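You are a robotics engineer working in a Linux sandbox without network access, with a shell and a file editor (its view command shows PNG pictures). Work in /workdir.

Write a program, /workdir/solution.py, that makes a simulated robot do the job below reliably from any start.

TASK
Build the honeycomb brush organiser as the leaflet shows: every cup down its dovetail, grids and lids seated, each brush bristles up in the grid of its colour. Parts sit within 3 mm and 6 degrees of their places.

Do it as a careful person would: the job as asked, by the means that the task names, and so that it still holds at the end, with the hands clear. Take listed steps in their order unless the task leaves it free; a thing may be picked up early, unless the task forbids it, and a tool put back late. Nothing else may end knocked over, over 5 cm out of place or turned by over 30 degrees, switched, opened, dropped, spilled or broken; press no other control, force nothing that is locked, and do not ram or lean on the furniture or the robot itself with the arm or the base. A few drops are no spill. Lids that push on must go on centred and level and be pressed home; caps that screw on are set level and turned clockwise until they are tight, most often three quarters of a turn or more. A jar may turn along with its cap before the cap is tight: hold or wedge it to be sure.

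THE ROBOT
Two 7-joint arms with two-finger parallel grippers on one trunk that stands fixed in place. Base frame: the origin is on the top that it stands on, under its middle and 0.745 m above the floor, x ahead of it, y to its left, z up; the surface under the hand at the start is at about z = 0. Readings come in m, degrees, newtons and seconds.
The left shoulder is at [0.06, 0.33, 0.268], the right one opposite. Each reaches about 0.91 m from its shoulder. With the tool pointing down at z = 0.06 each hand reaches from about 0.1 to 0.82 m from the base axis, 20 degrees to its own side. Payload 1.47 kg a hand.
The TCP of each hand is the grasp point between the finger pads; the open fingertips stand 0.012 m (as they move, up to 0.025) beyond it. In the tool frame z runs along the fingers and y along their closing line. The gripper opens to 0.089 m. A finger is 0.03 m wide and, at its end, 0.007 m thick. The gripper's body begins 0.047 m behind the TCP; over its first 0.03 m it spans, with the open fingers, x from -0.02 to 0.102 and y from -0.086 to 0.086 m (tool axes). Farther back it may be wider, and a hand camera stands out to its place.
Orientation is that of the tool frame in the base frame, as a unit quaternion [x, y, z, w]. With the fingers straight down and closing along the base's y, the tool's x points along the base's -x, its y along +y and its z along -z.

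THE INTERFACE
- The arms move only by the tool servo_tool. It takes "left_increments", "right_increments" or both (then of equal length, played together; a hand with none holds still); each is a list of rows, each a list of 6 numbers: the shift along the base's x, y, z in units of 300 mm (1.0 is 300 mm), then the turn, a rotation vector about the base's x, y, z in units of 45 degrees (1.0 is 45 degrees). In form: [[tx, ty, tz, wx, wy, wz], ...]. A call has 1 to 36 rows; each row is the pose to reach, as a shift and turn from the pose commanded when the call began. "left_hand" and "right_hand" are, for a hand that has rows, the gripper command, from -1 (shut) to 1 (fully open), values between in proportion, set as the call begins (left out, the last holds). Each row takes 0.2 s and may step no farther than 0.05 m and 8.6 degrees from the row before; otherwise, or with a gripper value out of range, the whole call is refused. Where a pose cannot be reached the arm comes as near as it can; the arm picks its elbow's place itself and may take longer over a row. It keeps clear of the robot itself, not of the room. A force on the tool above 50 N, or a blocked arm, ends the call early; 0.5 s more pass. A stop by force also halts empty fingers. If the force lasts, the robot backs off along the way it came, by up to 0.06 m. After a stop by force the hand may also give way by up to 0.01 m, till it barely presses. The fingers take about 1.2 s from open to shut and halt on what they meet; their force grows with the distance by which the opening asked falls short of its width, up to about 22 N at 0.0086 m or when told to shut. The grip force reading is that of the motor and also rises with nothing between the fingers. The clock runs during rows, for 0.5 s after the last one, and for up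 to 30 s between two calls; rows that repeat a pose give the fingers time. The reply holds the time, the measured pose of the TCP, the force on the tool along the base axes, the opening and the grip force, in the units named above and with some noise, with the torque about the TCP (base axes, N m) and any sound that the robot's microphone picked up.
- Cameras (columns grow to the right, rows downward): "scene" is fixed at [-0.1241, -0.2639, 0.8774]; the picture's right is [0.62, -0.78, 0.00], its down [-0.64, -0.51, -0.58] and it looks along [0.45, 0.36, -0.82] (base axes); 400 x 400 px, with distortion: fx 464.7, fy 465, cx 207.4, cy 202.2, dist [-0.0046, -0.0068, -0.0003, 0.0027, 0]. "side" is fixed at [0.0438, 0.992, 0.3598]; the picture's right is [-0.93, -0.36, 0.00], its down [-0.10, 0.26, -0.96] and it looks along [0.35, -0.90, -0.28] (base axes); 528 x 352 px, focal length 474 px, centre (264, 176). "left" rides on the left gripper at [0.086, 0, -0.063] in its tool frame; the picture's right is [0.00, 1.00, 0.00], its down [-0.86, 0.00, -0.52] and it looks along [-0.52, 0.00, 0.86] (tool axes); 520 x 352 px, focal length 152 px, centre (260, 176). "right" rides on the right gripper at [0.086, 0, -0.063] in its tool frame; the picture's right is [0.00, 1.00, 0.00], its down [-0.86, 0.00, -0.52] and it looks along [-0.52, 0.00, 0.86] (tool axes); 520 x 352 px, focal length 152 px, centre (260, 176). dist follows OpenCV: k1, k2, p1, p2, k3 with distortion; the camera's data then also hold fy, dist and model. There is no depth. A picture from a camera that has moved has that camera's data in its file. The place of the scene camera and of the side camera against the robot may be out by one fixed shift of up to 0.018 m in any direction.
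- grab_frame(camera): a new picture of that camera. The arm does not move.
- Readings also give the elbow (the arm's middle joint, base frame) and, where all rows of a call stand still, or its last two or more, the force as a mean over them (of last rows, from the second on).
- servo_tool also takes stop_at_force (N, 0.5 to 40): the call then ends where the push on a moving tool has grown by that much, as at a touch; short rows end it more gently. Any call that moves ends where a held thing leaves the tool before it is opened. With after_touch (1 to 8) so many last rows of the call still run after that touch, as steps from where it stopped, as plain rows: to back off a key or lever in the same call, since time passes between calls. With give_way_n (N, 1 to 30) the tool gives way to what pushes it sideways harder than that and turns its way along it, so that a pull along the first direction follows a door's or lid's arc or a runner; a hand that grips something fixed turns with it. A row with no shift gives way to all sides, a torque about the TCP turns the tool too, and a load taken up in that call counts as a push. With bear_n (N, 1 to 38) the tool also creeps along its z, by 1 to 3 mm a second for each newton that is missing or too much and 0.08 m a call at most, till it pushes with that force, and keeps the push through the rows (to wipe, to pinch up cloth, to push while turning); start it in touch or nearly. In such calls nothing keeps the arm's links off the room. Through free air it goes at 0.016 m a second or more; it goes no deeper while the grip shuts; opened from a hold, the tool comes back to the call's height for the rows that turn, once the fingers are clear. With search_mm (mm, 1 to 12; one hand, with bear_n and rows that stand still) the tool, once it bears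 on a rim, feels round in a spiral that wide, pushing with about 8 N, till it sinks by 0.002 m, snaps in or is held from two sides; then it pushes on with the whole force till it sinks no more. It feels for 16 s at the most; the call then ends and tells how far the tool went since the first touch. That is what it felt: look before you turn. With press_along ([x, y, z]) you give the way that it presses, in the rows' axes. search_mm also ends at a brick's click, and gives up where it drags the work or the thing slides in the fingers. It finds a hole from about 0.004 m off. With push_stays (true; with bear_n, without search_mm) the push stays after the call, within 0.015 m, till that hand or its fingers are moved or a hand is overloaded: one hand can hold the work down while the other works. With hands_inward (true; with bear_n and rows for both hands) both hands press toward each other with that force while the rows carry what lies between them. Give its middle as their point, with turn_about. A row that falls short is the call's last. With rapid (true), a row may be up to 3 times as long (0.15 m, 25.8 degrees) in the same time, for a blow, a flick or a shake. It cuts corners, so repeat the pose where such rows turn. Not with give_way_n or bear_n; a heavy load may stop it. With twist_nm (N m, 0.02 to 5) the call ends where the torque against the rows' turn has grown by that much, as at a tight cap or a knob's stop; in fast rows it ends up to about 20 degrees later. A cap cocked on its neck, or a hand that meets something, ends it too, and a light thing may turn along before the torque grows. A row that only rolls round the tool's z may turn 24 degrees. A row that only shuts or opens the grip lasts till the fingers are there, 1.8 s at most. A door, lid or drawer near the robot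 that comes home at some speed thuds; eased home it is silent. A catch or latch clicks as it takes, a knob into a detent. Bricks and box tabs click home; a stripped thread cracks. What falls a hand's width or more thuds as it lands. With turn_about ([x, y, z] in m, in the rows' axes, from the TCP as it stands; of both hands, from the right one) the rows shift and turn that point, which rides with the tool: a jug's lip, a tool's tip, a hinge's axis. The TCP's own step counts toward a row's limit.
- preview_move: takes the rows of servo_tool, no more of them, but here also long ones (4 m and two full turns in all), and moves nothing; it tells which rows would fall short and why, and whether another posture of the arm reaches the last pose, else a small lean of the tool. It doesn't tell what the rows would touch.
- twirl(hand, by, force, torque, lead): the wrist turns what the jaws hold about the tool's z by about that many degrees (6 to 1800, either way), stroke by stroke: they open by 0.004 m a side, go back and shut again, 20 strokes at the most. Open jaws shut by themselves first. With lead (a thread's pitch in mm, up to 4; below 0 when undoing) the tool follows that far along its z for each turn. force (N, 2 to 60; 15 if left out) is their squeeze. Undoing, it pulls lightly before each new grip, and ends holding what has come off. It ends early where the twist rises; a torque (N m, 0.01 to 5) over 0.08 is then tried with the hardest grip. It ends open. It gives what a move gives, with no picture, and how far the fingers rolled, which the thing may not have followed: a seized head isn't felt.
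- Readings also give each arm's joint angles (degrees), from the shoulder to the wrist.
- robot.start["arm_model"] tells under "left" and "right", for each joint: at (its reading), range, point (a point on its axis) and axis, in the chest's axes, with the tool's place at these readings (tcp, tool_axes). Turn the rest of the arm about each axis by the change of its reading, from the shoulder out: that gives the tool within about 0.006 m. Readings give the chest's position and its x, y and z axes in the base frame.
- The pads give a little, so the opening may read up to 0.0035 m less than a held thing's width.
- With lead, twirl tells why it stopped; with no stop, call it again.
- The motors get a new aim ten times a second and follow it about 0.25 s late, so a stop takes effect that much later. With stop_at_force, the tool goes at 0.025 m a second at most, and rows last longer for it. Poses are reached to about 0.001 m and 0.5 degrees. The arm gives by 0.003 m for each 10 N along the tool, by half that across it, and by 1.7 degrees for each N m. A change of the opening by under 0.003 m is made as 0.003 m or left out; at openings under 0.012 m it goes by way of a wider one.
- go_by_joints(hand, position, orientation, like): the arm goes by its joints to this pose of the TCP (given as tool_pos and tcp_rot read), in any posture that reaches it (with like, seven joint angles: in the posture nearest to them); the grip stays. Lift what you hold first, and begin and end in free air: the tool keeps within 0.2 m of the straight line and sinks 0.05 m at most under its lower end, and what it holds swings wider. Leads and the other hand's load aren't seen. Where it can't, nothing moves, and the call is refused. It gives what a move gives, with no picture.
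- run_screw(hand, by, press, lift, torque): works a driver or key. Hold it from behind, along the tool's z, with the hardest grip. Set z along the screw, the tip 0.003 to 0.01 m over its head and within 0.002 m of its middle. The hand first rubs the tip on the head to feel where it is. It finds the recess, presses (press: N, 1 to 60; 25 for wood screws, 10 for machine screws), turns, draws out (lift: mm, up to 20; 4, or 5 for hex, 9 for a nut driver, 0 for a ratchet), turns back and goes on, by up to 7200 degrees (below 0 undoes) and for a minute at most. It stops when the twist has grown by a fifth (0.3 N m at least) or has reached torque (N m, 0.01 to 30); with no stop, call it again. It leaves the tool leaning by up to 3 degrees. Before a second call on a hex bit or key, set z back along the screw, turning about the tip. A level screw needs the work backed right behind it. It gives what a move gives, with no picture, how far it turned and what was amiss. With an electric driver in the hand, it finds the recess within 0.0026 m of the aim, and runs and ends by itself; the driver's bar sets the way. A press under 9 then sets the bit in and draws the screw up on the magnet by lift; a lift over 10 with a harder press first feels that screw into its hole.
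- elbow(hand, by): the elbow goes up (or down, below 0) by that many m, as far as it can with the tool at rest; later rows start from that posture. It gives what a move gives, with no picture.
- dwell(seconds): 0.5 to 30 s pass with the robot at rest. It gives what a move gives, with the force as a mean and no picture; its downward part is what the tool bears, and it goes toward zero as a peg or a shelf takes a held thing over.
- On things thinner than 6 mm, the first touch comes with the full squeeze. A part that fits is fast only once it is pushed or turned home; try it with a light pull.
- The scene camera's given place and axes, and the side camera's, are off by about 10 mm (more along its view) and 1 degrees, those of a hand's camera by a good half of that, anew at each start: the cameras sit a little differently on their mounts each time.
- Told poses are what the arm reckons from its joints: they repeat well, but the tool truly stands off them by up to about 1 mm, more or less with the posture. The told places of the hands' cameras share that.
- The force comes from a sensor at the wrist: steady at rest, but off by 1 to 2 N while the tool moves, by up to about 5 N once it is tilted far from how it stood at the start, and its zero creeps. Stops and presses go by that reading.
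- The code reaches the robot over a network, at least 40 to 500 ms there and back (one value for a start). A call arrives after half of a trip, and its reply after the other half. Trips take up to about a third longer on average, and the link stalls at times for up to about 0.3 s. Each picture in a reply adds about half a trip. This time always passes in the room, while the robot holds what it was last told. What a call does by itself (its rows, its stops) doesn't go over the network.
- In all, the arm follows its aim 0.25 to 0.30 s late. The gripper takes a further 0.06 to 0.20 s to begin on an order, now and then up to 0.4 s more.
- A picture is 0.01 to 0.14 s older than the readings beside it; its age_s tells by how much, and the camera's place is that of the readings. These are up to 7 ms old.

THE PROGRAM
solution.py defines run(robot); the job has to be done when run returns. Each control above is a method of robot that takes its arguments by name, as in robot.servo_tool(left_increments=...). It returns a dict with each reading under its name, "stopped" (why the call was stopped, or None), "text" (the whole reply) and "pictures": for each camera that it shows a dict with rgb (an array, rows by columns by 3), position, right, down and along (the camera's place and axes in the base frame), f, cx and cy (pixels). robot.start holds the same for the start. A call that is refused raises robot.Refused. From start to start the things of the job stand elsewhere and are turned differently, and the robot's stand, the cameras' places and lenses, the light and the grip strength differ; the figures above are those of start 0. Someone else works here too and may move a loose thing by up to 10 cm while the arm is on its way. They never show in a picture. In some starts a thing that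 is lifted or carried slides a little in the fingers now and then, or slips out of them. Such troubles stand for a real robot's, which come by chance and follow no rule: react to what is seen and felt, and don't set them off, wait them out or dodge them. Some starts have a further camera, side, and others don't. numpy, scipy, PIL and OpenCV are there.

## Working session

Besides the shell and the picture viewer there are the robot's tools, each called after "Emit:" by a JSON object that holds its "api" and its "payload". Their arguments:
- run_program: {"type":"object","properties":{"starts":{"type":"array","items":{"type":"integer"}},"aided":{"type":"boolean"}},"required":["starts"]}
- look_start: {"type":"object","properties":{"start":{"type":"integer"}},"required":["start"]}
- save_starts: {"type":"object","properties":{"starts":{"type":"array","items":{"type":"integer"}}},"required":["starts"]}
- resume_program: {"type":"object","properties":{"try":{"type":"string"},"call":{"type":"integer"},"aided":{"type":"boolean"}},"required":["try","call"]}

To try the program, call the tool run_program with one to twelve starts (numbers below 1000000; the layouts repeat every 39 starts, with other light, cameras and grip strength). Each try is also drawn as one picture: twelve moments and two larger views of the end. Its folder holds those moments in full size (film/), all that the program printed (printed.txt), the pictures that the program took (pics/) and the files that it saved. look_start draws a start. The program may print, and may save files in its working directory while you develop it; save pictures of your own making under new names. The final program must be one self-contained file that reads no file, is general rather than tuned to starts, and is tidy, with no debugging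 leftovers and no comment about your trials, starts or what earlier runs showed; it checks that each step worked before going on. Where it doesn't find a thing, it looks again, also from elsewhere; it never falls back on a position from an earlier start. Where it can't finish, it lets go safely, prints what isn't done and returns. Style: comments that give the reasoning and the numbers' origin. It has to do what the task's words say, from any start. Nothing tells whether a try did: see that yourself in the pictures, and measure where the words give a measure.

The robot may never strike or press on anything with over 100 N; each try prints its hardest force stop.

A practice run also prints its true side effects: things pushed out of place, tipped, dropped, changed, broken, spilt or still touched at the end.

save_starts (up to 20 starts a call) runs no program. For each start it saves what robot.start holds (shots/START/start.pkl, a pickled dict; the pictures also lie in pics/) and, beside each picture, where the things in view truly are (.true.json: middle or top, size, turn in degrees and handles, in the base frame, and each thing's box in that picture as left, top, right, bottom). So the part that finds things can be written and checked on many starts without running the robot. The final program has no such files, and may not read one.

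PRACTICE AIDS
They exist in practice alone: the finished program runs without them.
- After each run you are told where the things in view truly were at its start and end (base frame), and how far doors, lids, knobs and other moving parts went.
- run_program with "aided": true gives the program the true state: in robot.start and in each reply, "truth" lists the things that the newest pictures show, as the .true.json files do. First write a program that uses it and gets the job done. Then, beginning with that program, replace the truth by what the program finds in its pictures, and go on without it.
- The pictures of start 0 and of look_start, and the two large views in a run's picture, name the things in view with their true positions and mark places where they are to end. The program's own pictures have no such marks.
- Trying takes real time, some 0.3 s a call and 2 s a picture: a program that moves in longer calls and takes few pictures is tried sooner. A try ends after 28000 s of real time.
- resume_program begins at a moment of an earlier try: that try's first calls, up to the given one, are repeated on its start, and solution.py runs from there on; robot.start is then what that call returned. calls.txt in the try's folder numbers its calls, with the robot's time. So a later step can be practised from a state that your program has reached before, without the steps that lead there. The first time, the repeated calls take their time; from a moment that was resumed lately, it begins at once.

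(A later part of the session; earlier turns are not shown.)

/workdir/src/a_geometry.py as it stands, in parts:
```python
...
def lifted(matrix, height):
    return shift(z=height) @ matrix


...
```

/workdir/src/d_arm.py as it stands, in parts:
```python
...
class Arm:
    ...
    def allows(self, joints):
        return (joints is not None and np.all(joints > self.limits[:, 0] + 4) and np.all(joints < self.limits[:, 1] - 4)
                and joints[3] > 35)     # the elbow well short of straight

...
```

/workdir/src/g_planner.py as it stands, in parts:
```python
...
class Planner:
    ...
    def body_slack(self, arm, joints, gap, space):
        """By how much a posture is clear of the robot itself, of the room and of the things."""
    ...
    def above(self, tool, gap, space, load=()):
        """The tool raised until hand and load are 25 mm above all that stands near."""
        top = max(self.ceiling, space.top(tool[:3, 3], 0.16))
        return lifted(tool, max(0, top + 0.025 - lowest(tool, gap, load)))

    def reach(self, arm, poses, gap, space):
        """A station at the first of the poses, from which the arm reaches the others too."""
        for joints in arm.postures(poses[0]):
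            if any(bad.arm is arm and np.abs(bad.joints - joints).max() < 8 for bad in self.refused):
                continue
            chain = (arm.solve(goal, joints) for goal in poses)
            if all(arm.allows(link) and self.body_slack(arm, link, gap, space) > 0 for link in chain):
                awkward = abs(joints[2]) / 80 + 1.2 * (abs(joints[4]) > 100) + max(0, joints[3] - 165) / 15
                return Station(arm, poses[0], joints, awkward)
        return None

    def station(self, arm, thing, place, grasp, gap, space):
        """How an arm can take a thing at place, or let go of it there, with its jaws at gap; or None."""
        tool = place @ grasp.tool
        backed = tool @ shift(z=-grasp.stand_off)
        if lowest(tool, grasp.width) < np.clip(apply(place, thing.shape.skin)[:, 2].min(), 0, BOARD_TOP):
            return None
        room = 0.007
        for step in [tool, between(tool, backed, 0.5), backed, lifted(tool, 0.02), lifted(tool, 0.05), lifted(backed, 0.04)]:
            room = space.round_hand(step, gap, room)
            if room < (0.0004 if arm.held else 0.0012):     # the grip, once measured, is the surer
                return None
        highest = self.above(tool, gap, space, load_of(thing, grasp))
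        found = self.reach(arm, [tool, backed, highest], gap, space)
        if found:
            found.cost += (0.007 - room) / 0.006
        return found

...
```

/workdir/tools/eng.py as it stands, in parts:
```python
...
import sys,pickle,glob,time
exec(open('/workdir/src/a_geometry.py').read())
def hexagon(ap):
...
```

```bash
cd /workdir && cat > tools/ed.py <<'EOF'
P='src/g_planner.py'; J='src/h_job.py'; W='src/f_world.py'; A='src/d_arm.py'; F='src/e_finding.py'; V='src/c_vision.py'; S='src/b_shapes.py'; G='src/a_geometry.py'
def sub(path, old, new, count=1):
    s=open(path).read()
    assert old in s, (path, old[:80])
    open(path,'w').write(s.replace(old,new,count))
def block(path, first, after, new):
    """replace from first up to (not including) after"""
    s=open(path).read(); i=s.index(first); j=s.index(after,i+1) if after else len(s)
    open(path,'w').write(s[:i]+new+s[j:])
EOF
./py - <<'EOF'
from ed import *
sub(P,'''        found = self.reach(arm, [tool, backed, highest], gap, space)''','''        found = self.reach(arm, [tool, backed, highest, self.above(lifted(backed, 0.04), gap, space)], gap, space)''')
sub(P,'''            if all(arm.allows(link) and self.body_slack(arm, link, gap, space) > 0 for link in chain):''','''            if all(arm.allows(link) and link[3] > 42 and self.body_slack(arm, link, gap, space) > 0 for link in chain):''')
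EOF
./build.sh; (./py tools/dry.py 1 4 5 6 7 8 9 10 11 12 13 2>&1 | grep -o '^[0-9]* cpu [0-9]* travel [0-9]*s\|NO[A-Z]*[^ ]* [a-z]*' | tr '\n' ' ') & (./py tools/dry.py 15 16 17 18 19 20 21 22 23 24 25 2>&1 | grep -o '^[0-9]* cpu [0-9]* travel [0-9]*s\|NO[A-Z]*[^ ]* [a-z]*' | tr '\n' ' '); wait
```

```text
2048 solution.py
15 cpu 17 travel 67s 16 cpu 25 travel 80s 17 cpu 16 travel 69s 18 cpu 13 travel 57s 19 cpu 19 travel 60s 20 cpu 20 travel 68s 21 cpu 22 travel 76s 22 cpu 12 travel 61s 23 cpu 21 travel 69s 24 cpu 24 travel 68s 25 cpu 17 travel 59s 1 cpu 16 travel 69s 4 cpu 30 travel 78s 5 cpu 14 travel 54s 6 cpu 16 travel 61s 7 cpu 24 travel 83s 8 cpu 14 travel 68s 9 cpu 29 travel 88s 10 cpu 17 travel 77s 11 cpu 16 travel 57s 12 cpu 23 travel 75s 13 cpu 13 travel 63s 
```

Emit:
{"api": "run_program", "payload": {"starts": [0,1,3,5], "aided": true}}

```text
start 0: the program crashed; ended at 533 s after 446 calls; force stops 0; side effects: none; picture: runs/013_start0/film.png
truly, at the start (base frame, m): honeycomb stand middle [0.273, 0.141, 0.036], turned -90.0 degrees; tall hexagon cup middle [0.22, 0.326, 0.051], turned -122.0 degrees; black brush grid middle [0.395, -0.012, 0.022], turned -156.0 degrees; black eye brush middle [0.365, -0.116, 0.088], turned -90.0 degrees; black eye brush middle [0.408, -0.161, 0.088], turned -90.0 degrees; black eye brush middle [0.365, -0.206, 0.088], turned -90.0 degrees; tall hexagon cup middle [0.359, 0.294, 0.05], turned -36.0 degrees; purple brush grid middle [0.317, -0.075, 0.022], turned -90.0 degrees; purple cheek brush middle [0.408, -0.116, 0.088], turned -90.0 degrees; purple cheek brush middle [0.365, -0.161, 0.088], turned -90.0 degrees; purple cheek brush middle [0.408, -0.206, 0.088], turned -90.0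 degrees; medium hexagon cup middle [0.282, 0.434, 0.043], turned 4.0 degrees; hexagon lid middle [0.213, -0.001, 0.02], turned 67.0 degrees; medium hexagon cup middle [0.362, 0.446, 0.043], turned -88.0 degrees; hexagon lid middle [0.226, -0.13, 0.022], turned 59.0 degrees; low hexagon cup middle [0.239, 0.515, 0.032], turned 121.0 degrees
truly, at the end (base frame, m): honeycomb stand middle [0.273, 0.141, 0.036], turned -90.0 degrees; tall hexagon cup middle [0.315, 0.117, 0.058], turned -29.0 degrees; black brush grid middle [0.395, -0.012, 0.022], turned -156.0 degrees; black eye brush middle [0.365, -0.116, 0.088], turned -90.0 degrees; black eye brush middle [0.408, -0.161, 0.088], turned -90.0 degrees; black eye brush middle [0.365, -0.206, 0.088], turned -90.0 degrees; tall hexagon cup middle [0.315, 0.165, 0.058], turned 30.0 degrees; purple brush grid middle [0.317, -0.075, 0.022], turned -90.0 degrees; purple cheek brush middle [0.408, -0.116, 0.088], turned -90.0 degrees; purple cheek brush middle [0.365, -0.161, 0.088], turned -90.0 degrees; purple cheek brush middle [0.408, -0.206, 0.088], turned -90.0 degrees; medium hexagon cup middle [0.272, 0.092, 0.047], turned -90.0 degrees; hexagon lid middle [0.213, -0.001, 0.02], turned 67.0 degrees; medium hexagon cup middle [0.273, 0.191, 0.047], turned 89.0 degrees; hexagon lid middle [0.227, 0.115, 0.065], turned 89.0 degrees; low hexagon cup middle [0.23, 0.117, 0.036], turned -150.0 degrees
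y90 t2) right grasp (0.000 -0.000 0.039 y-90 t0) cost 0.0 0.8 0.4 to (0.227 0.115 0.051 y90 t0)
512 travel right (0.228 0.116 0.159 y-40 t178) [69, 7, 0, 120, 0, 55, 70] 1
515 sight lid 0.57 41 like 1.00 d(0.1 -0.0 0.1|-0.6 0.1 0.4)
516 sight lid 0.72 36 like 0.78 d(0.4 -0.0 0.9|0.6 -1.4 0.5)
519 down d(0.2 0.6 -0.2|0.1 0.2 0.2) [0.1 0.1 0.2]
521 grip 0.0148 [-0.1  0.   0.2]
522 travel right (0.227 0.115 0.169 y177 t180) [69, 5, 0, 121, 0, 54, 70] 1
523 held lid 0.62 34 d(-0.8 -0.3 -0.1|0.1 -0.0 1.1)
523 stand 0.55 446 d(0.2 0.1 0.0|-0.0 -0.0 0.1)
523 base 0.57 43 d(-0.0 0.1 -0.0|-0.0 -0.0 0.1)
525 held lid 0.72 35 d(-0.3 0.1 0.2|0.1 0.5 -0.6)
525 stand 0.46 399 d(-0.3 0.1 0.0|-0.0 0.0 -0.4)
525 base 0.53 25 d(-0.3 0.0 0.0|0.0 -0.0 -0.1)
527 entry d(-0.2 -0.1 -0.2|-0.3 -0.2 0.2) [ 0.1 -0.2  0.2]
529 lower 5 d(-0.2 0.4 0.3|-0.1 -0.2 0.2) [0.  0.  0.7]
533 stand 0.53 410 d(-0.1 0.1 0.0|-0.0 -0.0 0.2)
533 seated? lid 0.63 41 d(0.5 0.6 -0.6|0.5 3.1 179.9)
Setback: the lid is not seated.
calls 446 sim 533.1 real 560 cpu 38
Traceback (most recent call last):
  File "solution.py", line 1986, in attempt
    step()
    ~~~~^^
  File "solution.py", line 2007, in <lambda>
    misses += not self.attempt(lambda: self.deliver(slot, misses))
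                                       ~~~~~~~~~~~~^^^^^^^^^^^^^^
  File "solution.py", line 1969, in deliver
    self.insert(slot, way[3], way[4], misses)
    ~~~~~~~~~~~^^^^^^^^^^^^^^^^^^^^^^^^^^^^^^
  File "solution.py", line 1888, in insert
    raise Setback("the %s is not seated" % thing.kind)
<run_path>.Setback: the lid is not seated

During handling of the above exception, another exception occurred:

Traceback (most recent call last):
  File "solution.py", line 2047, in run
    try: _run(rec)
         ~~~~^^^^^
  File "solution.py", line 2020, in run
    job.work()
    ~~~~~~~~^^
  File "solution.py", line 2015, in work
    self.fill(slot)
    ~~~~~~~~~^^^^^^
  File "solution.py", line 2007, in fill
    misses += not self.attempt(lambda: self.deliver(slot, misses))
                  ~~~~~~~~~~~~^^^^^^^^^^^^^^^^^^^^^^^^^^^^^^^^^^^^
  File "solution.py", line 1991, in attempt
    if self.count > 10: raise RuntimeError("dev abort") #DEV
                        ^^^^^^^^^^^^^^^^^^^^^^^^^^^^^^^
RuntimeError: dev abort

start 1: the program crashed; ended at 579 s after 432 calls; force stops 0; side effects: none; picture: runs/013_start1/film.png
truly, at the start (base frame, m): honeycomb stand middle [0.353, 0.209, 0.036], turned 3.0 degrees; tall hexagon cup middle [0.24, 0.337, 0.051], turned 90.0 degrees; black brush grid middle [0.393, 0.062, 0.018], turned -31.0 degrees; black eye brush middle [0.365, -0.066, 0.088], turned -90.0 degrees; black eye brush middle [0.408, -0.111, 0.088], turned -90.0 degrees; black eye brush middle [0.365, -0.156, 0.088], turned -90.0 degrees; tall hexagon cup middle [0.392, 0.367, 0.054], turned 95.0 degrees; purple brush grid middle [0.317, -0.025, 0.022], turned -90.0 degrees; purple cheek brush middle [0.408, -0.066, 0.088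], turned -90.0 degrees; purple cheek brush middle [0.365, -0.111, 0.088], turned -90.0 degrees; purple cheek brush middle [0.408, -0.156, 0.088], turned -90.0 degrees; medium hexagon cup middle [0.223, 0.48, 0.043], turned 125.0 degrees; hexagon lid middle [0.25, 0.005, 0.022], turned -90.0 degrees; medium hexagon cup middle [0.411, 0.47, 0.043], turned -50.0 degrees; hexagon lid middle [0.25, -0.075, 0.022], turned -90.0 degrees; low hexagon cup middle [0.287, 0.587, 0.032], turned -9.0 degrees
truly, at the end (base frame, m): honeycomb stand middle [0.353, 0.209, 0.036], turned 3.0 degrees; tall hexagon cup middle [0.402, 0.211, 0.058], turned 2.0 degrees; black brush grid middle [0.393, 0.062, 0.018], turned -31.0 degrees; black eye brush middle [0.365, -0.066, 0.088], turned -90.0 degrees; black eye brush middle [0.408, -0.111, 0.088], turned -90.0 degrees; black eye brush middle [0.365, -0.156, 0.088], turned -90.0 degrees; tall hexagon cup middle [0.379, 0.167, 0.058], turned -59.0 degrees; purple brush grid middle [0.317, -0.025, 0.022], turned -90.0 degrees; purple cheek brush middle [0.408, -0.066, 0.088], turned -90.0 degrees; purple cheek brush middle [0.365, -0.111, 0.088], turned -90.0 degrees; purple cheek brush middle [0.408, -0.156, 0.088], turned -90.0 degrees; medium hexagon cup middle [0.377, 0.253, 0.047], turned 61.0 degrees; hexagon lid middle [0.326, 0.255, 0.065], turned -60.0 degrees; medium hexagon cup middle [0.33, 0.166, 0.047], turned -118.0 degrees; hexagon lid middle [0.25, -0.075, 0.022], turned -90.0 degrees; low hexagon cup middle [0.303, 0.209, 0.036], turned 179.0 degrees
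54 0.161 y-140 t180) [16, -35, 0, 160, 0, 55, -12] 1
555 sight lid 0.76 41 like 1.00 d(-0.2 -0.0 -0.1|0.3 0.0 -0.8)
557 sight lid 0.72 39 like 0.64 d(-0.1 0.1 -0.4|0.4 0.1 0.0)
560 down d(0.1 0.6 0.3|0.1 0.1 -0.2) [ 0.   0.1 -0.2]
562 grip 0.0148 [ 0.   0.3 -0.3]
563 travel left (0.325 0.254 0.169 y-18 t180) [16, -36, 0, 159, 0, 57, -12] 1
564 held lid 0.78 37 d(0.0 1.1 0.0|-0.3 0.3 0.9)
564 stand 0.70 449 d(-0.0 -0.2 0.0|0.0 0.0 0.0)
564 base 0.70 44 d(-0.2 0.6 0.0|-0.0 0.0 -0.2)
566 held lid 0.74 38 d(0.1 0.2 -0.2|0.1 0.2 -0.2)
566 stand 0.66 402 d(0.1 0.0 0.0|0.0 0.0 -0.1)
566 base 0.76 24 d(0.2 0.1 0.0|0.0 0.0 -0.3)
570 entry d(-0.1 0.3 0.2|-0.0 -0.0 0.0) [-0.2  0.2 -0.6]
571 lower 5 d(0.4 0.3 6.5|-0.0 -0.0 -0.1) [-0.3 -0.9  0. ]
573 lower 10 d(0.5 0.1 5.7|-0.0 -0.0 -0.1) [-0.2 -0.4 -0.2]
574 lower 12 d(0.6 -0.1 0.3|0.4 0.2 -0.2) [-1.3 -1.9  3.8]
578 stand 0.67 400 d(0.1 0.5 0.0|-0.0 0.0 -0.1)
578 seated? lid 0.82 40 d(0.7 0.4 0.2|-0.4 -0.1 179.0)
Setback: the lid is not seated.
calls 432 sim 578.3 real 598 cpu 35
Traceback (most recent call last):
  File "solution.py", line 1986, in attempt
    step()
    ~~~~^^
  File "solution.py", line 2007, in <lambda>
    misses += not self.attempt(lambda: self.deliver(slot, misses))
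                                       ~~~~~~~~~~~~^^^^^^^^^^^^^^
  File "solution.py", line 1969, in deliver
    self.insert(slot, way[3], way[4], misses)
    ~~~~~~~~~~~^^^^^^^^^^^^^^^^^^^^^^^^^^^^^^
  File "solution.py", line 1888, in insert
    raise Setback("the %s is not seated" % thing.kind)
<run_path>.Setback: the lid is not seated

During handling of the above exception, another exception occurred:

Traceback (most recent call last):
  File "solution.py", line 2047, in run
    try: _run(rec)
         ~~~~^^^^^
  File "solution.py", line 2020, in run
    job.work()
    ~~~~~~~~^^
  File "solution.py", line 2015, in work
    self.fill(slot)
    ~~~~~~~~~^^^^^^
  File "solution.py", line 2007, in fill
    misses += not self.attempt(lambda: self.deliver(slot, misses))
                  ~~~~~~~~~~~~^^^^^^^^^^^^^^^^^^^^^^^^^^^^^^^^^^^^
  File "solution.py", line 1991, in attempt
    if self.count > 10: raise RuntimeError("dev abort") #DEV
                        ^^^^^^^^^^^^^^^^^^^^^^^^^^^^^^^
RuntimeError: dev abort

start 3: the program crashed; ended at 554 s after 390 calls; force stops 0; side effects: none; picture: runs/013_start3/film.png
truly, at the start (base frame, m): honeycomb stand middle [0.373, 0.222, 0.036], turned 9.0 degrees; tall hexagon cup middle [0.317, 0.399, 0.054], turned 98.0 degrees; black brush grid middle [0.381, 0.059, 0.022], turned -90.0 degrees; black eye brush middle [0.361, -0.007, 0.088], turned -90.0 degrees; black eye brush middle [0.404, -0.052, 0.088], turned -90.0 degrees; black eye brush middle [0.361, -0.097, 0.088], turned -90.0 degrees; tall hexagon cup middle [0.391, 0.433, 0.054], turned -173.0 degrees; purple brush grid middle [0.313, 0.034, 0.022], turned -90.0 degrees; purple cheek brush middle [0.404, -0.007, 0.088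], turned -90.0 degrees; purple cheek brush middle [0.361, -0.052, 0.088], turned -90.0 degrees; purple cheek brush middle [0.404, -0.097, 0.088], turned -90.0 degrees; medium hexagon cup middle [0.293, 0.485, 0.043], turned -16.0 degrees; hexagon lid middle [0.205, 0.087, 0.02], turned 164.0 degrees; medium hexagon cup middle [0.2, 0.491, 0.039], turned 4.0 degrees; hexagon lid middle [0.218, -0.03, 0.022], turned -91.0 degrees; low hexagon cup middle [0.29, 0.599, 0.032], turned 56.0 degrees
truly, at the end (base frame, m): honeycomb stand middle [0.374, 0.222, 0.036], turned 9.0 degrees; tall hexagon cup middle [0.422, 0.229, 0.058], turned 9.0 degrees; black brush grid middle [0.381, 0.059, 0.022], turned -90.0 degrees; black eye brush middle [0.361, -0.007, 0.088], turned -90.0 degrees; black eye brush middle [0.404, -0.052, 0.088], turned -90.0 degrees; black eye brush middle [0.361, -0.097, 0.088], turned -90.0 degrees; tall hexagon cup middle [0.405, 0.184, 0.058], turned -51.0 degrees; purple brush grid middle [0.407, 0.181, 0.109], turned -111.0 degrees; purple cheek brush middle [0.404, -0.007, 0.088], turned -90.0 degrees; purple cheek brush middle [0.361, -0.052, 0.088], turned -90.0 degrees; purple cheek brush middle [0.404, -0.097, 0.088], turned -90.0 degrees; medium hexagon cup middle [0.391, 0.268, 0.047], turned 69.0 degrees; hexagon lid middle [0.205, 0.087, 0.02], turned 164.0 degrees; medium hexagon cup middle [0.356, 0.175, 0.047], turned -110.0 degrees; hexagon lid middle [0.45, 0.36, 0.014], turned 106.0 degrees; low hexagon cup middle [0.325, 0.215, 0.036], turned -172.0 degrees
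3 to (0.408 0.181 0.095 y9 t0)
530 travel left (0.409 0.182 0.204 y-159 t179) [23, -15, 0, 137, 0, 59, 2] 1
533 sight purple grid 0.68 74 like 1.00 d(0.4 0.1 0.6|-0.1 0.3 -0.1)
535 sight purple grid 0.62 68 like 1.00 d(0.6 -0.1 0.1|-1.0 -0.6 0.3)
537 down d(-0.3 -0.1 0.3|0.1 0.3 -0.2) [-0.4  0.2 -0.1]
539 grip 0.0121 [-0.2  0.3  0. ]
540 travel left (0.407 0.181 0.170 y115 t180) [23, -13, 0, 141, 0, 52, 2] 1
541 held purple grid 0.69 42 d(-1.3 0.4 0.0|0.2 0.3 1.8)
541 stand 0.60 216 d(-0.1 0.1 -0.0|-0.0 -0.0 -0.1)
541 base 0.65 57 d(-0.0 -0.0 0.0|-0.0 -0.0 0.2)
543 held purple grid 0.72 43 d(-0.3 0.2 0.2|0.4 -0.0 -1.2)
543 stand 0.60 217 d(-0.1 0.1 -0.0|-0.0 -0.0 0.1)
543 base 0.60 58 d(0.0 -0.0 0.0|-0.0 -0.0 0.1)
548 entry d(-0.0 -0.7 -0.2|0.0 0.3 0.2) [-0.3  0.1 -0.4]
549 lower 5 d(1.0 -0.5 0.1|0.0 0.3 0.2) [-0.4  0.3  0.7]
554 stand 0.58 197 d(-0.0 -0.2 0.0|-0.0 -0.0 -0.1)
554 seated? purple grid 0.66 73 d(1.5 0.0 0.1|0.7 0.7 120.4)
Setback: the purple grid is not seated.
calls 390 sim 553.5 real 583 cpu 33
Traceback (most recent call last):
  File "solution.py", line 1986, in attempt
    step()
    ~~~~^^
  File "solution.py", line 2007, in <lambda>
    misses += not self.attempt(lambda: self.deliver(slot, misses))
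                                       ~~~~~~~~~~~~^^^^^^^^^^^^^^
  File "solution.py", line 1969, in deliver
    self.insert(slot, way[3], way[4], misses)
    ~~~~~~~~~~~^^^^^^^^^^^^^^^^^^^^^^^^^^^^^^
  File "solution.py", line 1888, in insert
    raise Setback("the %s is not seated" % thing.kind)
<run_path>.Setback: the purple grid is not seated

During handling of the above exception, another exception occurred:

Traceback (most recent call last):
  File "solution.py", line 2047, in run
    try: _run(rec)
         ~~~~^^^^^
  File "solution.py", line 2020, in run
    job.work()
    ~~~~~~~~^^
  File "solution.py", line 2015, in work
    self.fill(slot)
    ~~~~~~~~~^^^^^^
  File "solution.py", line 2007, in fill
    misses += not self.attempt(lambda: self.deliver(slot, misses))
                  ~~~~~~~~~~~~^^^^^^^^^^^^^^^^^^^^^^^^^^^^^^^^^^^^
  File "solution.py", line 1991, in attempt
    if self.count > 10: raise RuntimeError("dev abort") #DEV
                        ^^^^^^^^^^^^^^^^^^^^^^^^^^^^^^^
RuntimeError: dev abort

start 5: the program crashed; ended at 239 s after 158 calls; force stops 0; side effects: hc cup1 is still touched; picture: runs/013_start5/film.png
truly, at the start (base frame, m): honeycomb stand middle [0.346, 0.193, 0.036], turned 57.0 degrees; tall hexagon cup middle [0.345, 0.377, 0.054], turned 114.0 degrees; black brush grid middle [0.385, 0.0, 0.022], turned -90.0 degrees; black eye brush middle [0.365, -0.066, 0.088], turned -90.0 degrees; black eye brush middle [0.408, -0.111, 0.088], turned -90.0 degrees; black eye brush middle [0.365, -0.156, 0.088], turned -90.0 degrees; tall hexagon cup middle [0.455, 0.39, 0.05], turned 121.0 degrees; purple brush grid middle [0.317, -0.025, 0.022], turned -90.0 degrees; purple cheek brush middle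 [0.408, -0.066, 0.088], turned -90.0 degrees; purple cheek brush middle [0.365, -0.111, 0.088], turned -90.0 degrees; purple cheek brush middle [0.408, -0.156, 0.088], turned -90.0 degrees; medium hexagon cup middle [0.236, 0.476, 0.043], turned -90.0 degrees; hexagon lid middle [0.235, 0.014, 0.022], turned 101.0 degrees; medium hexagon cup middle [0.449, 0.504, 0.039], turned 116.0 degrees; hexagon lid middle [0.25, -0.075, 0.022], turned -90.0 degrees; low hexagon cup middle [0.211, 0.59, 0.03], turned -104.0 degrees
truly, at the end (base frame, m): honeycomb stand middle [0.346, 0.193, 0.036], turned 57.0 degrees; tall hexagon cup middle [0.373, 0.234, 0.058], turned 58.0 degrees; black brush grid middle [0.385, 0.0, 0.022], turned -90.0 degrees; black eye brush middle [0.365, -0.066, 0.088], turned -90.0 degrees; black eye brush middle [0.408, -0.111, 0.088], turned -90.0 degrees; black eye brush middle [0.365, -0.156, 0.088], turned -90.0 degrees; tall hexagon cup middle [0.209, 0.308, 0.177], turned -90.0 degrees; purple brush grid middle [0.317, -0.025, 0.022], turned -90.0 degrees; purple cheek brush middle [0.408, -0.066, 0.088], turned -90.0 degrees; purple cheek brush middle [0.365, -0.111, 0.088], turned -90.0 degrees; purple cheek brush middle [0.408, -0.156, 0.088], turned -90.0 degrees; medium hexagon cup middle [0.236, 0.476, 0.043], turned -90.0 degrees; hexagon lid middle [0.235, 0.014, 0.022], turned 101.0 degrees; medium hexagon cup middle [0.449, 0.504, 0.039], turned 116.0 degrees; hexagon lid middle [0.25, -0.075, 0.022], turned -90.0 degrees; low hexagon cup middle [0.211, 0.59, 0.03], turned -104.0 degrees
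ts(hand=self.name, position=goal[:3, 3].tolist(), like=joints.tolist(),
                                    orientation=Rotation.from_matrix(goal[:3, :3]).as_quat().tolist())
  File "solution.py", line 2033, in call
    try: r=getattr(s._r,name)(**k)
           ~~~~~~~~~~~~~~~~~~^^^^^
           ~~~~~~~~~~~~^^
Refused: it found no way there; nothing moved

During handling of the above exception, another exception occurred:

Traceback (most recent call last):
  File "solution.py", line 1986, in attempt
    step()
    ~~~~^^
  File "solution.py", line 2007, in <lambda>
    misses += not self.attempt(lambda: self.deliver(slot, misses))
                                       ~~~~~~~~~~~~^^^^^^^^^^^^^^
  File "solution.py", line 1971, in deliver
    self.put_down(arm)
    ~~~~~~~~~~~~~^^^^^
  File "solution.py", line 1830, in put_down
    self.travel(station, self.planner.above(station.tool, arm.gap, self.planner.space(thing), load_of(thing, grasp)))
    ~~~~~~~~~~~^^^^^^^^^^^^^^^^^^^^^^^^^^^^^^^^^^^^^^^^^^^^^^^^^^^^^^^^^^^^^^^^^^^^^^^^^^^^^^^^^^^^^^^^^^^^^^^^^^^^^^
  File "solution.py", line 1615, in travel
    arm.swing(arm.forward(stop)[0], stop)
    ~~~~~~~~~^^^^^^^^^^^^^^^^^^^^^^^^^^^^
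  File "solution.py", line 815, in swing
    raise Unreachable("the %s arm cannot swing there: %s" % (self.name, refusal))
<run_path>.Unreachable: the left arm cannot swing there: it found no way there; nothing moved

During handling of the above exception, another exception occurred:

Traceback (most recent call last):
  File "solution.py", line 2047, in run
    try: _run(rec)
         ~~~~^^^^^
  File "solution.py", line 2020, in run
    job.work()
    ~~~~~~~~^^
  File "solution.py", line 2015, in work
    self.fill(slot)
    ~~~~~~~~~^^^^^^
  File "solution.py", line 2007, in fill
    misses += not self.attempt(lambda: self.deliver(slot, misses))
                  ~~~~~~~~~~~~^^^^^^^^^^^^^^^^^^^^^^^^^^^^^^^^^^^^
  File "solution.py", line 1991, in attempt
    if self.count > 10: raise RuntimeError("dev abort") #DEV
                        ^^^^^^^^^^^^^^^^^^^^^^^^^^^^^^^
RuntimeError: dev abort
```

```bash
cd /workdir && for s in 0 1 3; do echo == $s; grep -n "Setback\|PICK\|lower\|search\|seated\|put down\|SOUND\|STOP\|slid\|missing" runs/013_start$s/printed.txt | sed 's/world stand.*missing/world missing/' | cut -c1-150 | head -48; done
```

```text
== 0
27:62 world missing ['purple brush']
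32:91 world missing []
33:91 PICK tall (0.363 0.301 0.004 y144 t11) right grasp (0.000 0.000 0.092 y-30 t0) cost 0.0 0.0 0.0 to (0.319 0.167 0.012 y-150 t0)
47:116 lower 5 d(0.3 0.1 0.8|0.1 0.2 0.2) [-0.7 -1.3  4.2]
49:122 seated? tall 0.60 74 d(-0.1 -0.4 -0.4|0.5 0.1 0.2)
50:122 PICK tall (0.230 0.324 0.005 y57 t14) left grasp (0.004 -0.007 0.094 y-60 t30) cost 1.6 0.5 0.0 to (0.319 0.113 0.012 y150 t0)
65:152 lower 5 d(1.2 -0.1 -0.7|-0.4 0.0 0.3) [ 1.9 -1.3  2.4]
67:156 seated? tall 0.64 60 d(0.5 1.2 1.2|-0.7 -0.5 1.0)
68:156 PICK medium (0.363 0.442 0.008 y91 t1) left grasp (-0.000 0.000 0.070 y30 t0) cost 0.0 0.0 1.1 to (0.274 0.193 0.012 y-90 t0)
82:178 lower 5 d(-0.6 -0.1 50.5|-0.1 -0.1 -0.1) [-0.8 -0.6  0.1]
83:181 lower 12 d(-0.8 0.5 0.1|-0.1 -0.1 -0.2) [-0.4 -0.5  0.6]
85:185 seated? medium 0.76 53 d(0.0 0.3 -0.9|-0.3 -0.4 0.4)
86:185 PICK medium (0.285 0.434 0.007 y-177 t1) left grasp (-0.004 0.003 0.067 y-30 t15) cost 0.2 0.0 0.7 to (0.272 0.088 0.012 y90 t0)
100:210 lower 5 d(0.6 -0.2 -0.2|0.1 -0.1 0.2) [3.1 0.8 2.6]
102:215 seated? medium 0.77 62 d(0.0 0.8 0.5|-0.0 -0.3 0.4)
103:215 PICK low (0.402 0.534 0.007 y88 t1) left grasp (-0.000 0.000 0.048 y30 t0) cost 0.0 0.0 1.6 to (0.227 0.167 0.012 y-30 t0)
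117:239 lower 5 d(-0.1 -0.8 -0.2|-0.3 -0.1 -0.2) [ 0.4 -0.7  0.3]
119:243 seated? low 0.64 48 d(0.4 0.0 -1.3|-0.2 -0.4 -0.7)
120:243 PICK low (0.238 0.517 0.006 y-59 t1) left grasp (0.000 0.000 0.059 y-30 t0) cost 0.3 0.3 0.9 to (0.227 0.115 0.026 y30 t0)
134:270 lower 5 d(0.2 -0.6 -1.8|0.1 0.6 -0.3) [ 0.1 -0.6  0.3]
136:274 seated? low 0.67 47 d(0.5 -0.4 -1.1|0.4 0.1 0.1)
137:274 PICK lid (0.226 -0.131 0.008 y59 t2) left grasp (0.000 -0.000 0.039 y-90 t0) cost 0.0 0.0 0.9 to (0.228 0.167 0.051 y89 t0)
151:298 lower 5 d(0.3 -0.2 -0.3|-0.1 0.1 0.4) [-0.4  0.   2.8]
153:302 seated? lid 0.69 40 d(0.0 0.5 0.2|3.2 1.1 -178.7)
154:Setback: the lid is not seated.
155:302 PICK lid (0.228 0.168 0.051 y90 t2) right grasp (0.000 -0.000 0.039 y-90 t0) cost 0.0 0.7 0.4 to (0.228 0.168 0.051 y88 t0)
170:330 lower 5 d(-0.2 0.5 0.5|0.1 -0.2 0.1) [0.  0.  1.1]
172:334 seated? lid 0.44 41 d(0.7 0.7 0.3|-1.3 0.2 -179.5)
173:Setback: the lid is not seated.
174:334 PICK lid (0.227 0.169 0.051 y89 t1) right grasp (0.000 -0.000 0.039 y-90 t0) cost 0.0 0.8 0.3 to (0.227 0.168 0.051 y89 t0)
188:352 lower 5 d(0.1 0.5 0.3|0.4 -0.1 -0.1) [0.  0.3 1. ]
190:355 seated? lid 0.51 41 d(1.0 0.4 0.0|-0.4 -0.5 179.7)
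191:Setback: the lid is not seated.
192:355 PICK lid (0.228 0.169 0.051 y88 t0) right grasp (0.000 0.000 0.039 y-30 t0) cost 0.0 0.8 0.4 to (0.227 0.169 0.051 y88 t0)
206:374 lower 5 d(0.4 1.1 1.5|0.1 -0.5 0.1) [-0.1  0.1  1.4]
207:375 lower 12 d(0.4 0.6 1.3|0.2 -0.4 0.0) [-0.5  0.   5. ]
209:381 seated? lid 0.57 45 d(0.7 0.8 0.0|1.9 -1.1 -179.0)
210:Setback: the lid is not seated.
211:381 PICK lid (0.228 0.168 0.051 y90 t1) right grasp (0.000 -0.000 0.039 y-90 t0) cost 0.0 0.7 0.3 to (0.227 0.167 0.051 y89 t0)
225:398 lower 5 d(0.1 0.4 0.5|-0.0 -0.3 0.1) [-0.9 -0.6  3.5]
227:401 seated? lid 0.56 41 d(0.7 0.1 -0.1|-0.4 2.0 -179.9)
228:Setback: the lid is not seated.
229:401 PICK lid (0.228 0.169 0.051 y89 t1) right grasp (0.000 -0.000 0.039 y-90 t0) cost 0.0 0.7 0.3 to (0.227 0.168 0.051 y89 t0)
243:417 lower 5 d(0.3 0.1 0.6|0.2 -0.2 0.1) [-1.2 -1.8  4.5]
245:421 seated? lid 0.49 41 d(1.0 0.0 0.2|-1.3 1.7 -179.6)
246:Setback: the lid is not seated.
247:421 PICK lid (0.228 0.168 0.051 y90 t1) right grasp (0.000 -0.000 0.039 y-90 t0) cost 0.0 0.8 0.3 to (0.227 0.168 0.051 y89 t0)
261:439 lower 5 d(-0.1 -0.1 0.4|0.1 -0.4 0.1) [-0.8 -0.5  4.1]
== 1
27:70 world missing ['purple brush']
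32:100 world missing []
33:100 PICK tall (0.391 0.369 0.008 y-85 t0) left grasp (0.000 0.000 0.092 y-30 t0) cost 0.0 0.0 0.0 to (0.381 0.164 0.012 y123 t0)
48:136 lower 5 d(0.7 0.2 1.1|0.1 0.1 -0.5) [0.4 0.5 0.6]
50:140 seated? tall 0.80 75 d(-0.4 0.1 0.8|-0.8 -0.2 -2.0)
51:140 PICK tall (0.239 0.352 0.007 y-90 t16) left grasp (-0.000 0.000 0.103 y30 t0) cost 0.3 1.0 0.7 to (0.405 0.212 0.012 y-177 t0)
65:168 lower 5 d(-0.1 0.5 1.0|0.2 0.2 -0.1) [-0.8  0.6 -0.2]
67:172 seated? tall 0.72 67 d(-0.7 0.1 0.1|0.7 0.1 0.3)
68:172 PICK medium (0.413 0.467 0.008 y130 t0) left grasp (0.000 0.000 0.070 y-30 t0) cost 0.0 0.0 0.8 to (0.328 0.162 0.012 y62 t0)
82:201 lower 5 d(0.5 -0.1 1.1|0.2 -0.1 -0.1) [0.  0.  0.3]
84:206 seated? medium 0.81 53 d(0.2 0.4 0.7|-1.1 -0.3 -1.0)
85:206 PICK medium (0.221 0.482 0.008 y-55 t0) left grasp (-0.000 0.000 0.070 y30 t0) cost 0.0 0.8 0.8 to (0.377 0.256 0.012 y-117 t0)
99:232 lower 5 d(-0.7 -0.1 1.0|-0.0 -0.0 -0.1) [-1.3  0.2  0.3]
101:236 seated? medium 0.71 52 d(-0.5 -0.5 -0.2|0.0 0.8 -0.3)
102:236 PICK low (0.289 0.586 0.008 y171 t0) left grasp (0.000 0.000 0.048 y-30 t0) cost 0.0 0.0 1.2 to (0.300 0.206 0.012 y3 t0)
116:265 lower 5 d(0.3 -0.8 0.9|-0.2 -0.1 -0.1) [-0.4  0.2  1. ]
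118:270 seated? low 0.64 47 d(-0.3 -0.1 -0.4|0.0 0.3 -0.5)
119:270 PICK low (0.359 0.597 0.007 y7 t15) left grasp (-0.000 0.000 0.059 y30 t0) cost 0.3 0.0 0.8 to (0.325 0.253 0.026 y-58 t0)
133:295 lower 5 d(-0.1 -0.7 -0.8|-0.1 -0.1 -0.2) [ 1.2 -2.2  1.4]
135:300 seated? low 0.73 46 d(0.1 -0.6 -0.5|-0.2 1.0 -1.6)
136:300 PICK lid (0.250 0.005 0.007 y30 t1) left grasp (0.000 -0.000 0.039 y-90 t0) cost 0.0 0.0 0.5 to (0.300 0.207 0.051 y62 t0)
150:324 lower 5 d(0.6 -0.3 0.1|0.3 0.5 0.2) [-0.2  0.   1. ]
152:329 seated? lid 0.76 41 d(0.4 0.4 -0.0|0.1 -0.9 179.9)
153:Setback: the lid is not seated.
154:329 PICK lid (0.301 0.207 0.051 y62 t1) left grasp (0.000 -0.000 0.039 y-90 t0) cost 0.0 0.9 0.5 to (0.301 0.207 0.051 y62 t0)
168:348 lower 5 d(0.4 -0.6 5.9|0.1 -0.5 0.0) [-0.6 -0.2  0.1]
169:349 lower 12 d(0.5 -0.9 0.3|-0.0 -0.3 0.0) [-1.4  0.3  3.7]
171:355 seated? lid 0.73 41 d(0.2 0.3 -0.4|-0.4 0.8 179.9)
172:Setback: the lid is not seated.
173:355 PICK lid (0.301 0.207 0.051 y62 t1) left grasp (0.000 -0.000 0.039 y-90 t0) cost 0.0 0.9 0.5 to (0.301 0.207 0.051 y62 t0)
187:376 lower 5 d(-0.1 -0.8 -0.0|-0.1 -0.0 0.1) [-0.5  0.1  3.4]
189:380 seated? lid 0.77 41 d(-0.1 0.0 0.2|1.0 -0.6 -179.8)
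190:Setback: the lid is not seated.
191:380 PICK lid (0.301 0.207 0.051 y62 t1) left grasp (0.000 -0.000 0.039 y-90 t0) cost 0.0 0.9 0.5 to (0.301 0.207 0.051 y61 t0)
205:397 lower 5 d(0.3 0.4 5.1|0.1 0.4 0.0) [-1.1  0.1 -0.4]
206:398 lower 12 d(0.4 -0.0 -0.1|0.1 0.3 0.0) [-1.  -0.1  1.5]
208:403 seated? lid 0.73 41 d(0.4 0.8 0.6|0.8 -1.0 -179.3)
209:Setback: the lid is not seated.
210:403 PICK lid (0.301 0.207 0.052 y62 t1) left grasp (0.000 -0.000 0.039 y-90 t0) cost 0.0 1.0 0.5 to (0.300 0.206 0.051 y61 t0)
224:425 lower 5 d(0.3 -0.8 0.2|0.2 -0.1 -0.4) [-0.4  0.3  0.8]
226:429 seated? lid 0.71 41 d(0.4 -0.1 0.3|0.2 -0.2 178.8)
227:Setback: the lid is not seated.
228:429 PICK lid (0.301 0.207 0.051 y60 t0) left grasp (0.000 -0.000 0.039 y-90 t0) cost 0.0 1.0 0.5 to (0.300 0.207 0.051 y61 t0)
242:451 lower 5 d(0.6 -0.3 0.2|0.2 -0.2 -0.3) [-0.1  0.1  0.8]
244:455 seated? lid 0.74 41 d(0.4 0.5 0.3|-0.6 1.0 178.6)
245:Setback: the lid is not seated.
246:455 PICK lid (0.301 0.207 0.051 y60 t1) left grasp (0.000 -0.000 0.039 y-90 t0) cost 0.0 1.0 0.5 to (0.301 0.207 0.051 y61 t0)
260:476 lower 5 d(0.3 0.8 0.2|-0.2 0.1 -0.4) [-0.1  0.   0.5]
== 3
27:69 world missing []
28:69 PICK tall (0.388 0.433 0.007 y7 t0) left grasp (0.000 0.000 0.092 y-30 t0) cost 0.0 0.0 0.0 to (0.408 0.181 0.012 y129 t0)
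43:123 lower 5 d(0.8 0.6 2.2|0.3 -0.0 -0.2) [-0.3  0.4  1. ]
44:124 lower 12 d(1.0 0.4 2.2|0.3 0.1 -0.2) [-1.6  4.   7.1]
45:125 lower 25 d(1.5 0.7 2.0|0.2 0.4 -0.1) [-5.9  3.8 15.7]
47:130 seated? tall 0.65 76 d(-0.2 0.4 0.1|0.1 -0.2 0.2)
48:130 PICK tall (0.318 0.402 0.007 y-81 t0) left grasp (-0.000 0.000 0.092 y30 t0) cost 0.0 0.1 0.7 to (0.427 0.231 0.012 y-171 t0)
62:158 lower 5 d(-0.6 0.5 2.1|0.2 -0.0 0.2) [-0.6  0.5  0.4]
63:159 lower 12 d(-0.5 0.5 2.1|0.2 -0.0 0.0) [-4.3  2.5  7.8]
64:160 lower 25 d(-0.3 0.2 2.0|0.3 0.2 -0.1) [-8.8  3.2 16.7]
66:166 seated? tall 0.69 67 d(-0.3 -0.4 -0.9|-0.2 -0.0 0.3)
67:166 PICK medium (0.297 0.485 0.007 y164 t0) left grasp (-0.000 0.000 0.070 y30 t0) cost 0.0 0.0 0.8 to (0.393 0.272 0.012 y-111 t0)
81:199 lower 5 d(-0.6 -0.1 11.1|-0.4 0.3 0.1) [-1.7  0.2  0.2]
82:200 lower 12 d(-0.5 -0.4 2.4|-0.2 0.6 -0.1) [-1.  -0.4  0.9]
83:201 lower 25 d(-0.4 -0.7 2.3|-0.0 0.6 -0.1) [-5.4 -0.2 10.4]
85:207 seated? medium 0.61 52 d(-0.7 -0.8 -0.8|-0.6 0.4 0.5)
86:207 PICK medium (0.210 0.492 0.004 y-176 t11) left grasp (-0.009 0.005 0.058 y-30 t45) cost 0.5 0.0 0.8 to (0.356 0.172 0.012 y69 t0)
100:238 lower 5 d(0.6 0.1 9.4|-0.2 0.3 0.3) [-1.1 -1.2 -2.2]
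101:240 lower 12 d(0.6 -0.2 1.5|-0.1 0.1 0.1) [-2.4 -0.6  6.2]
103:247 seated? medium 0.64 60 d(0.5 -0.3 1.3|-0.1 -0.2 0.3)
104:247 PICK low (0.431 0.604 0.006 y-13 t13) left grasp (-0.000 0.000 0.048 y30 t0) cost 0.0 0.0 0.9 to (0.341 0.263 0.012 y-51 t0)
118:275 lower 5 d(-0.6 -0.4 0.9|0.1 -0.3 0.2) [-0.5 -0.5  0.2]
120:280 seated? low 0.57 48 d(-0.7 -0.4 -0.5|-1.0 0.3 -0.6)
121:280 PICK low (0.292 0.603 0.007 y-124 t1) left grasp (0.000 0.000 0.059 y-30 t0) cost 0.3 0.0 0.8 to (0.322 0.214 0.026 y9 t0)
135:308 lower 5 d(-0.9 -0.7 -1.8|-0.1 -0.1 0.1) [-0.2 -0.4  0. ]
137:312 seated? low 0.51 49 d(0.7 -1.3 0.3|-1.4 -1.8 0.4)
138:312 PICK lid (0.219 -0.030 0.008 y30 t0) left grasp (0.000 -0.000 0.039 y-90 t0) cost 0.0 0.0 0.6 to (0.325 0.212 0.051 y69 t0)
151:Setback: something is in the way of the lid.
160:349 lower 5 d(0.0 -0.2 -0.4|-0.3 0.0 0.2) [-1.6 -0.6  3.1]
162:353 seated? lid 0.77 52 d(-1.3 1.4 0.1|0.5 -0.7 -59.6)
163:Setback: the lid is not seated.
164:353 PICK lid (0.323 0.214 0.051 y-171 t1) left grasp (-0.000 -0.000 0.039 y150 t0) cost 0.0 0.8 0.6 to (0.324 0.212 0.051 y-171 t0)
180:Setback: something is in the way of the lid.
188:Setback: something is in the way of the lid.
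196:Setback: something is in the way of the lid.
197:392 put down lid (0.450 0.360 0.000 y-135 t0)
201:404 PICK lid (0.227 -0.110 0.008 y25 t1) left grasp (0.000 -0.000 0.039 y-90 t0) cost 0.0 0.0 0.5 to (0.324 0.212 0.051 y68 t0)
218:432 lower 5 d(0.7 0.0 10.8|0.2 0.1 -0.1) [-0.5  0.2 -0.2]
219:434 lower 10 d(1.0 -0.1 9.5|0.2 0.1 -0.1) [-0.6  0.4  0.8]
220:Setback: the lid does not go down into its place.
229:447 lower 5 d(0.0 -0.7 4.3|0.2 0.4 -0.3) [ 0.   1.3 -0.7]
230:448 lower 12 d(-0.6 -0.2 -0.2|0.1 0.3 -0.3) [0.6 0.3 0.3]
232:452 seated? lid 0.81 52 d(-1.4 1.0 -0.1|0.4 -1.3 -60.7)
233:Setback: the lid is not seated.
234:452 PICK lid (0.322 0.214 0.051 y-172 t1) left grasp (-0.000 -0.000 0.039 y150 t0) cost 0.0 0.6 0.4 to (0.324 0.213 0.051 y-171 t0)
248:474 lower 5 d(0.1 0.4 6.2|-0.5 0.3 0.2) [-0.4 -0.1  0. ]
249:475 lower 10 d(0.2 0.2 -0.5|-0.3 0.4 0.2) [-0.8  0.5  2.6]
251:479 seated? lid 0.65 42 d(0.4 1.5 -0.7|-1.0 -0.5 -60.2)
```

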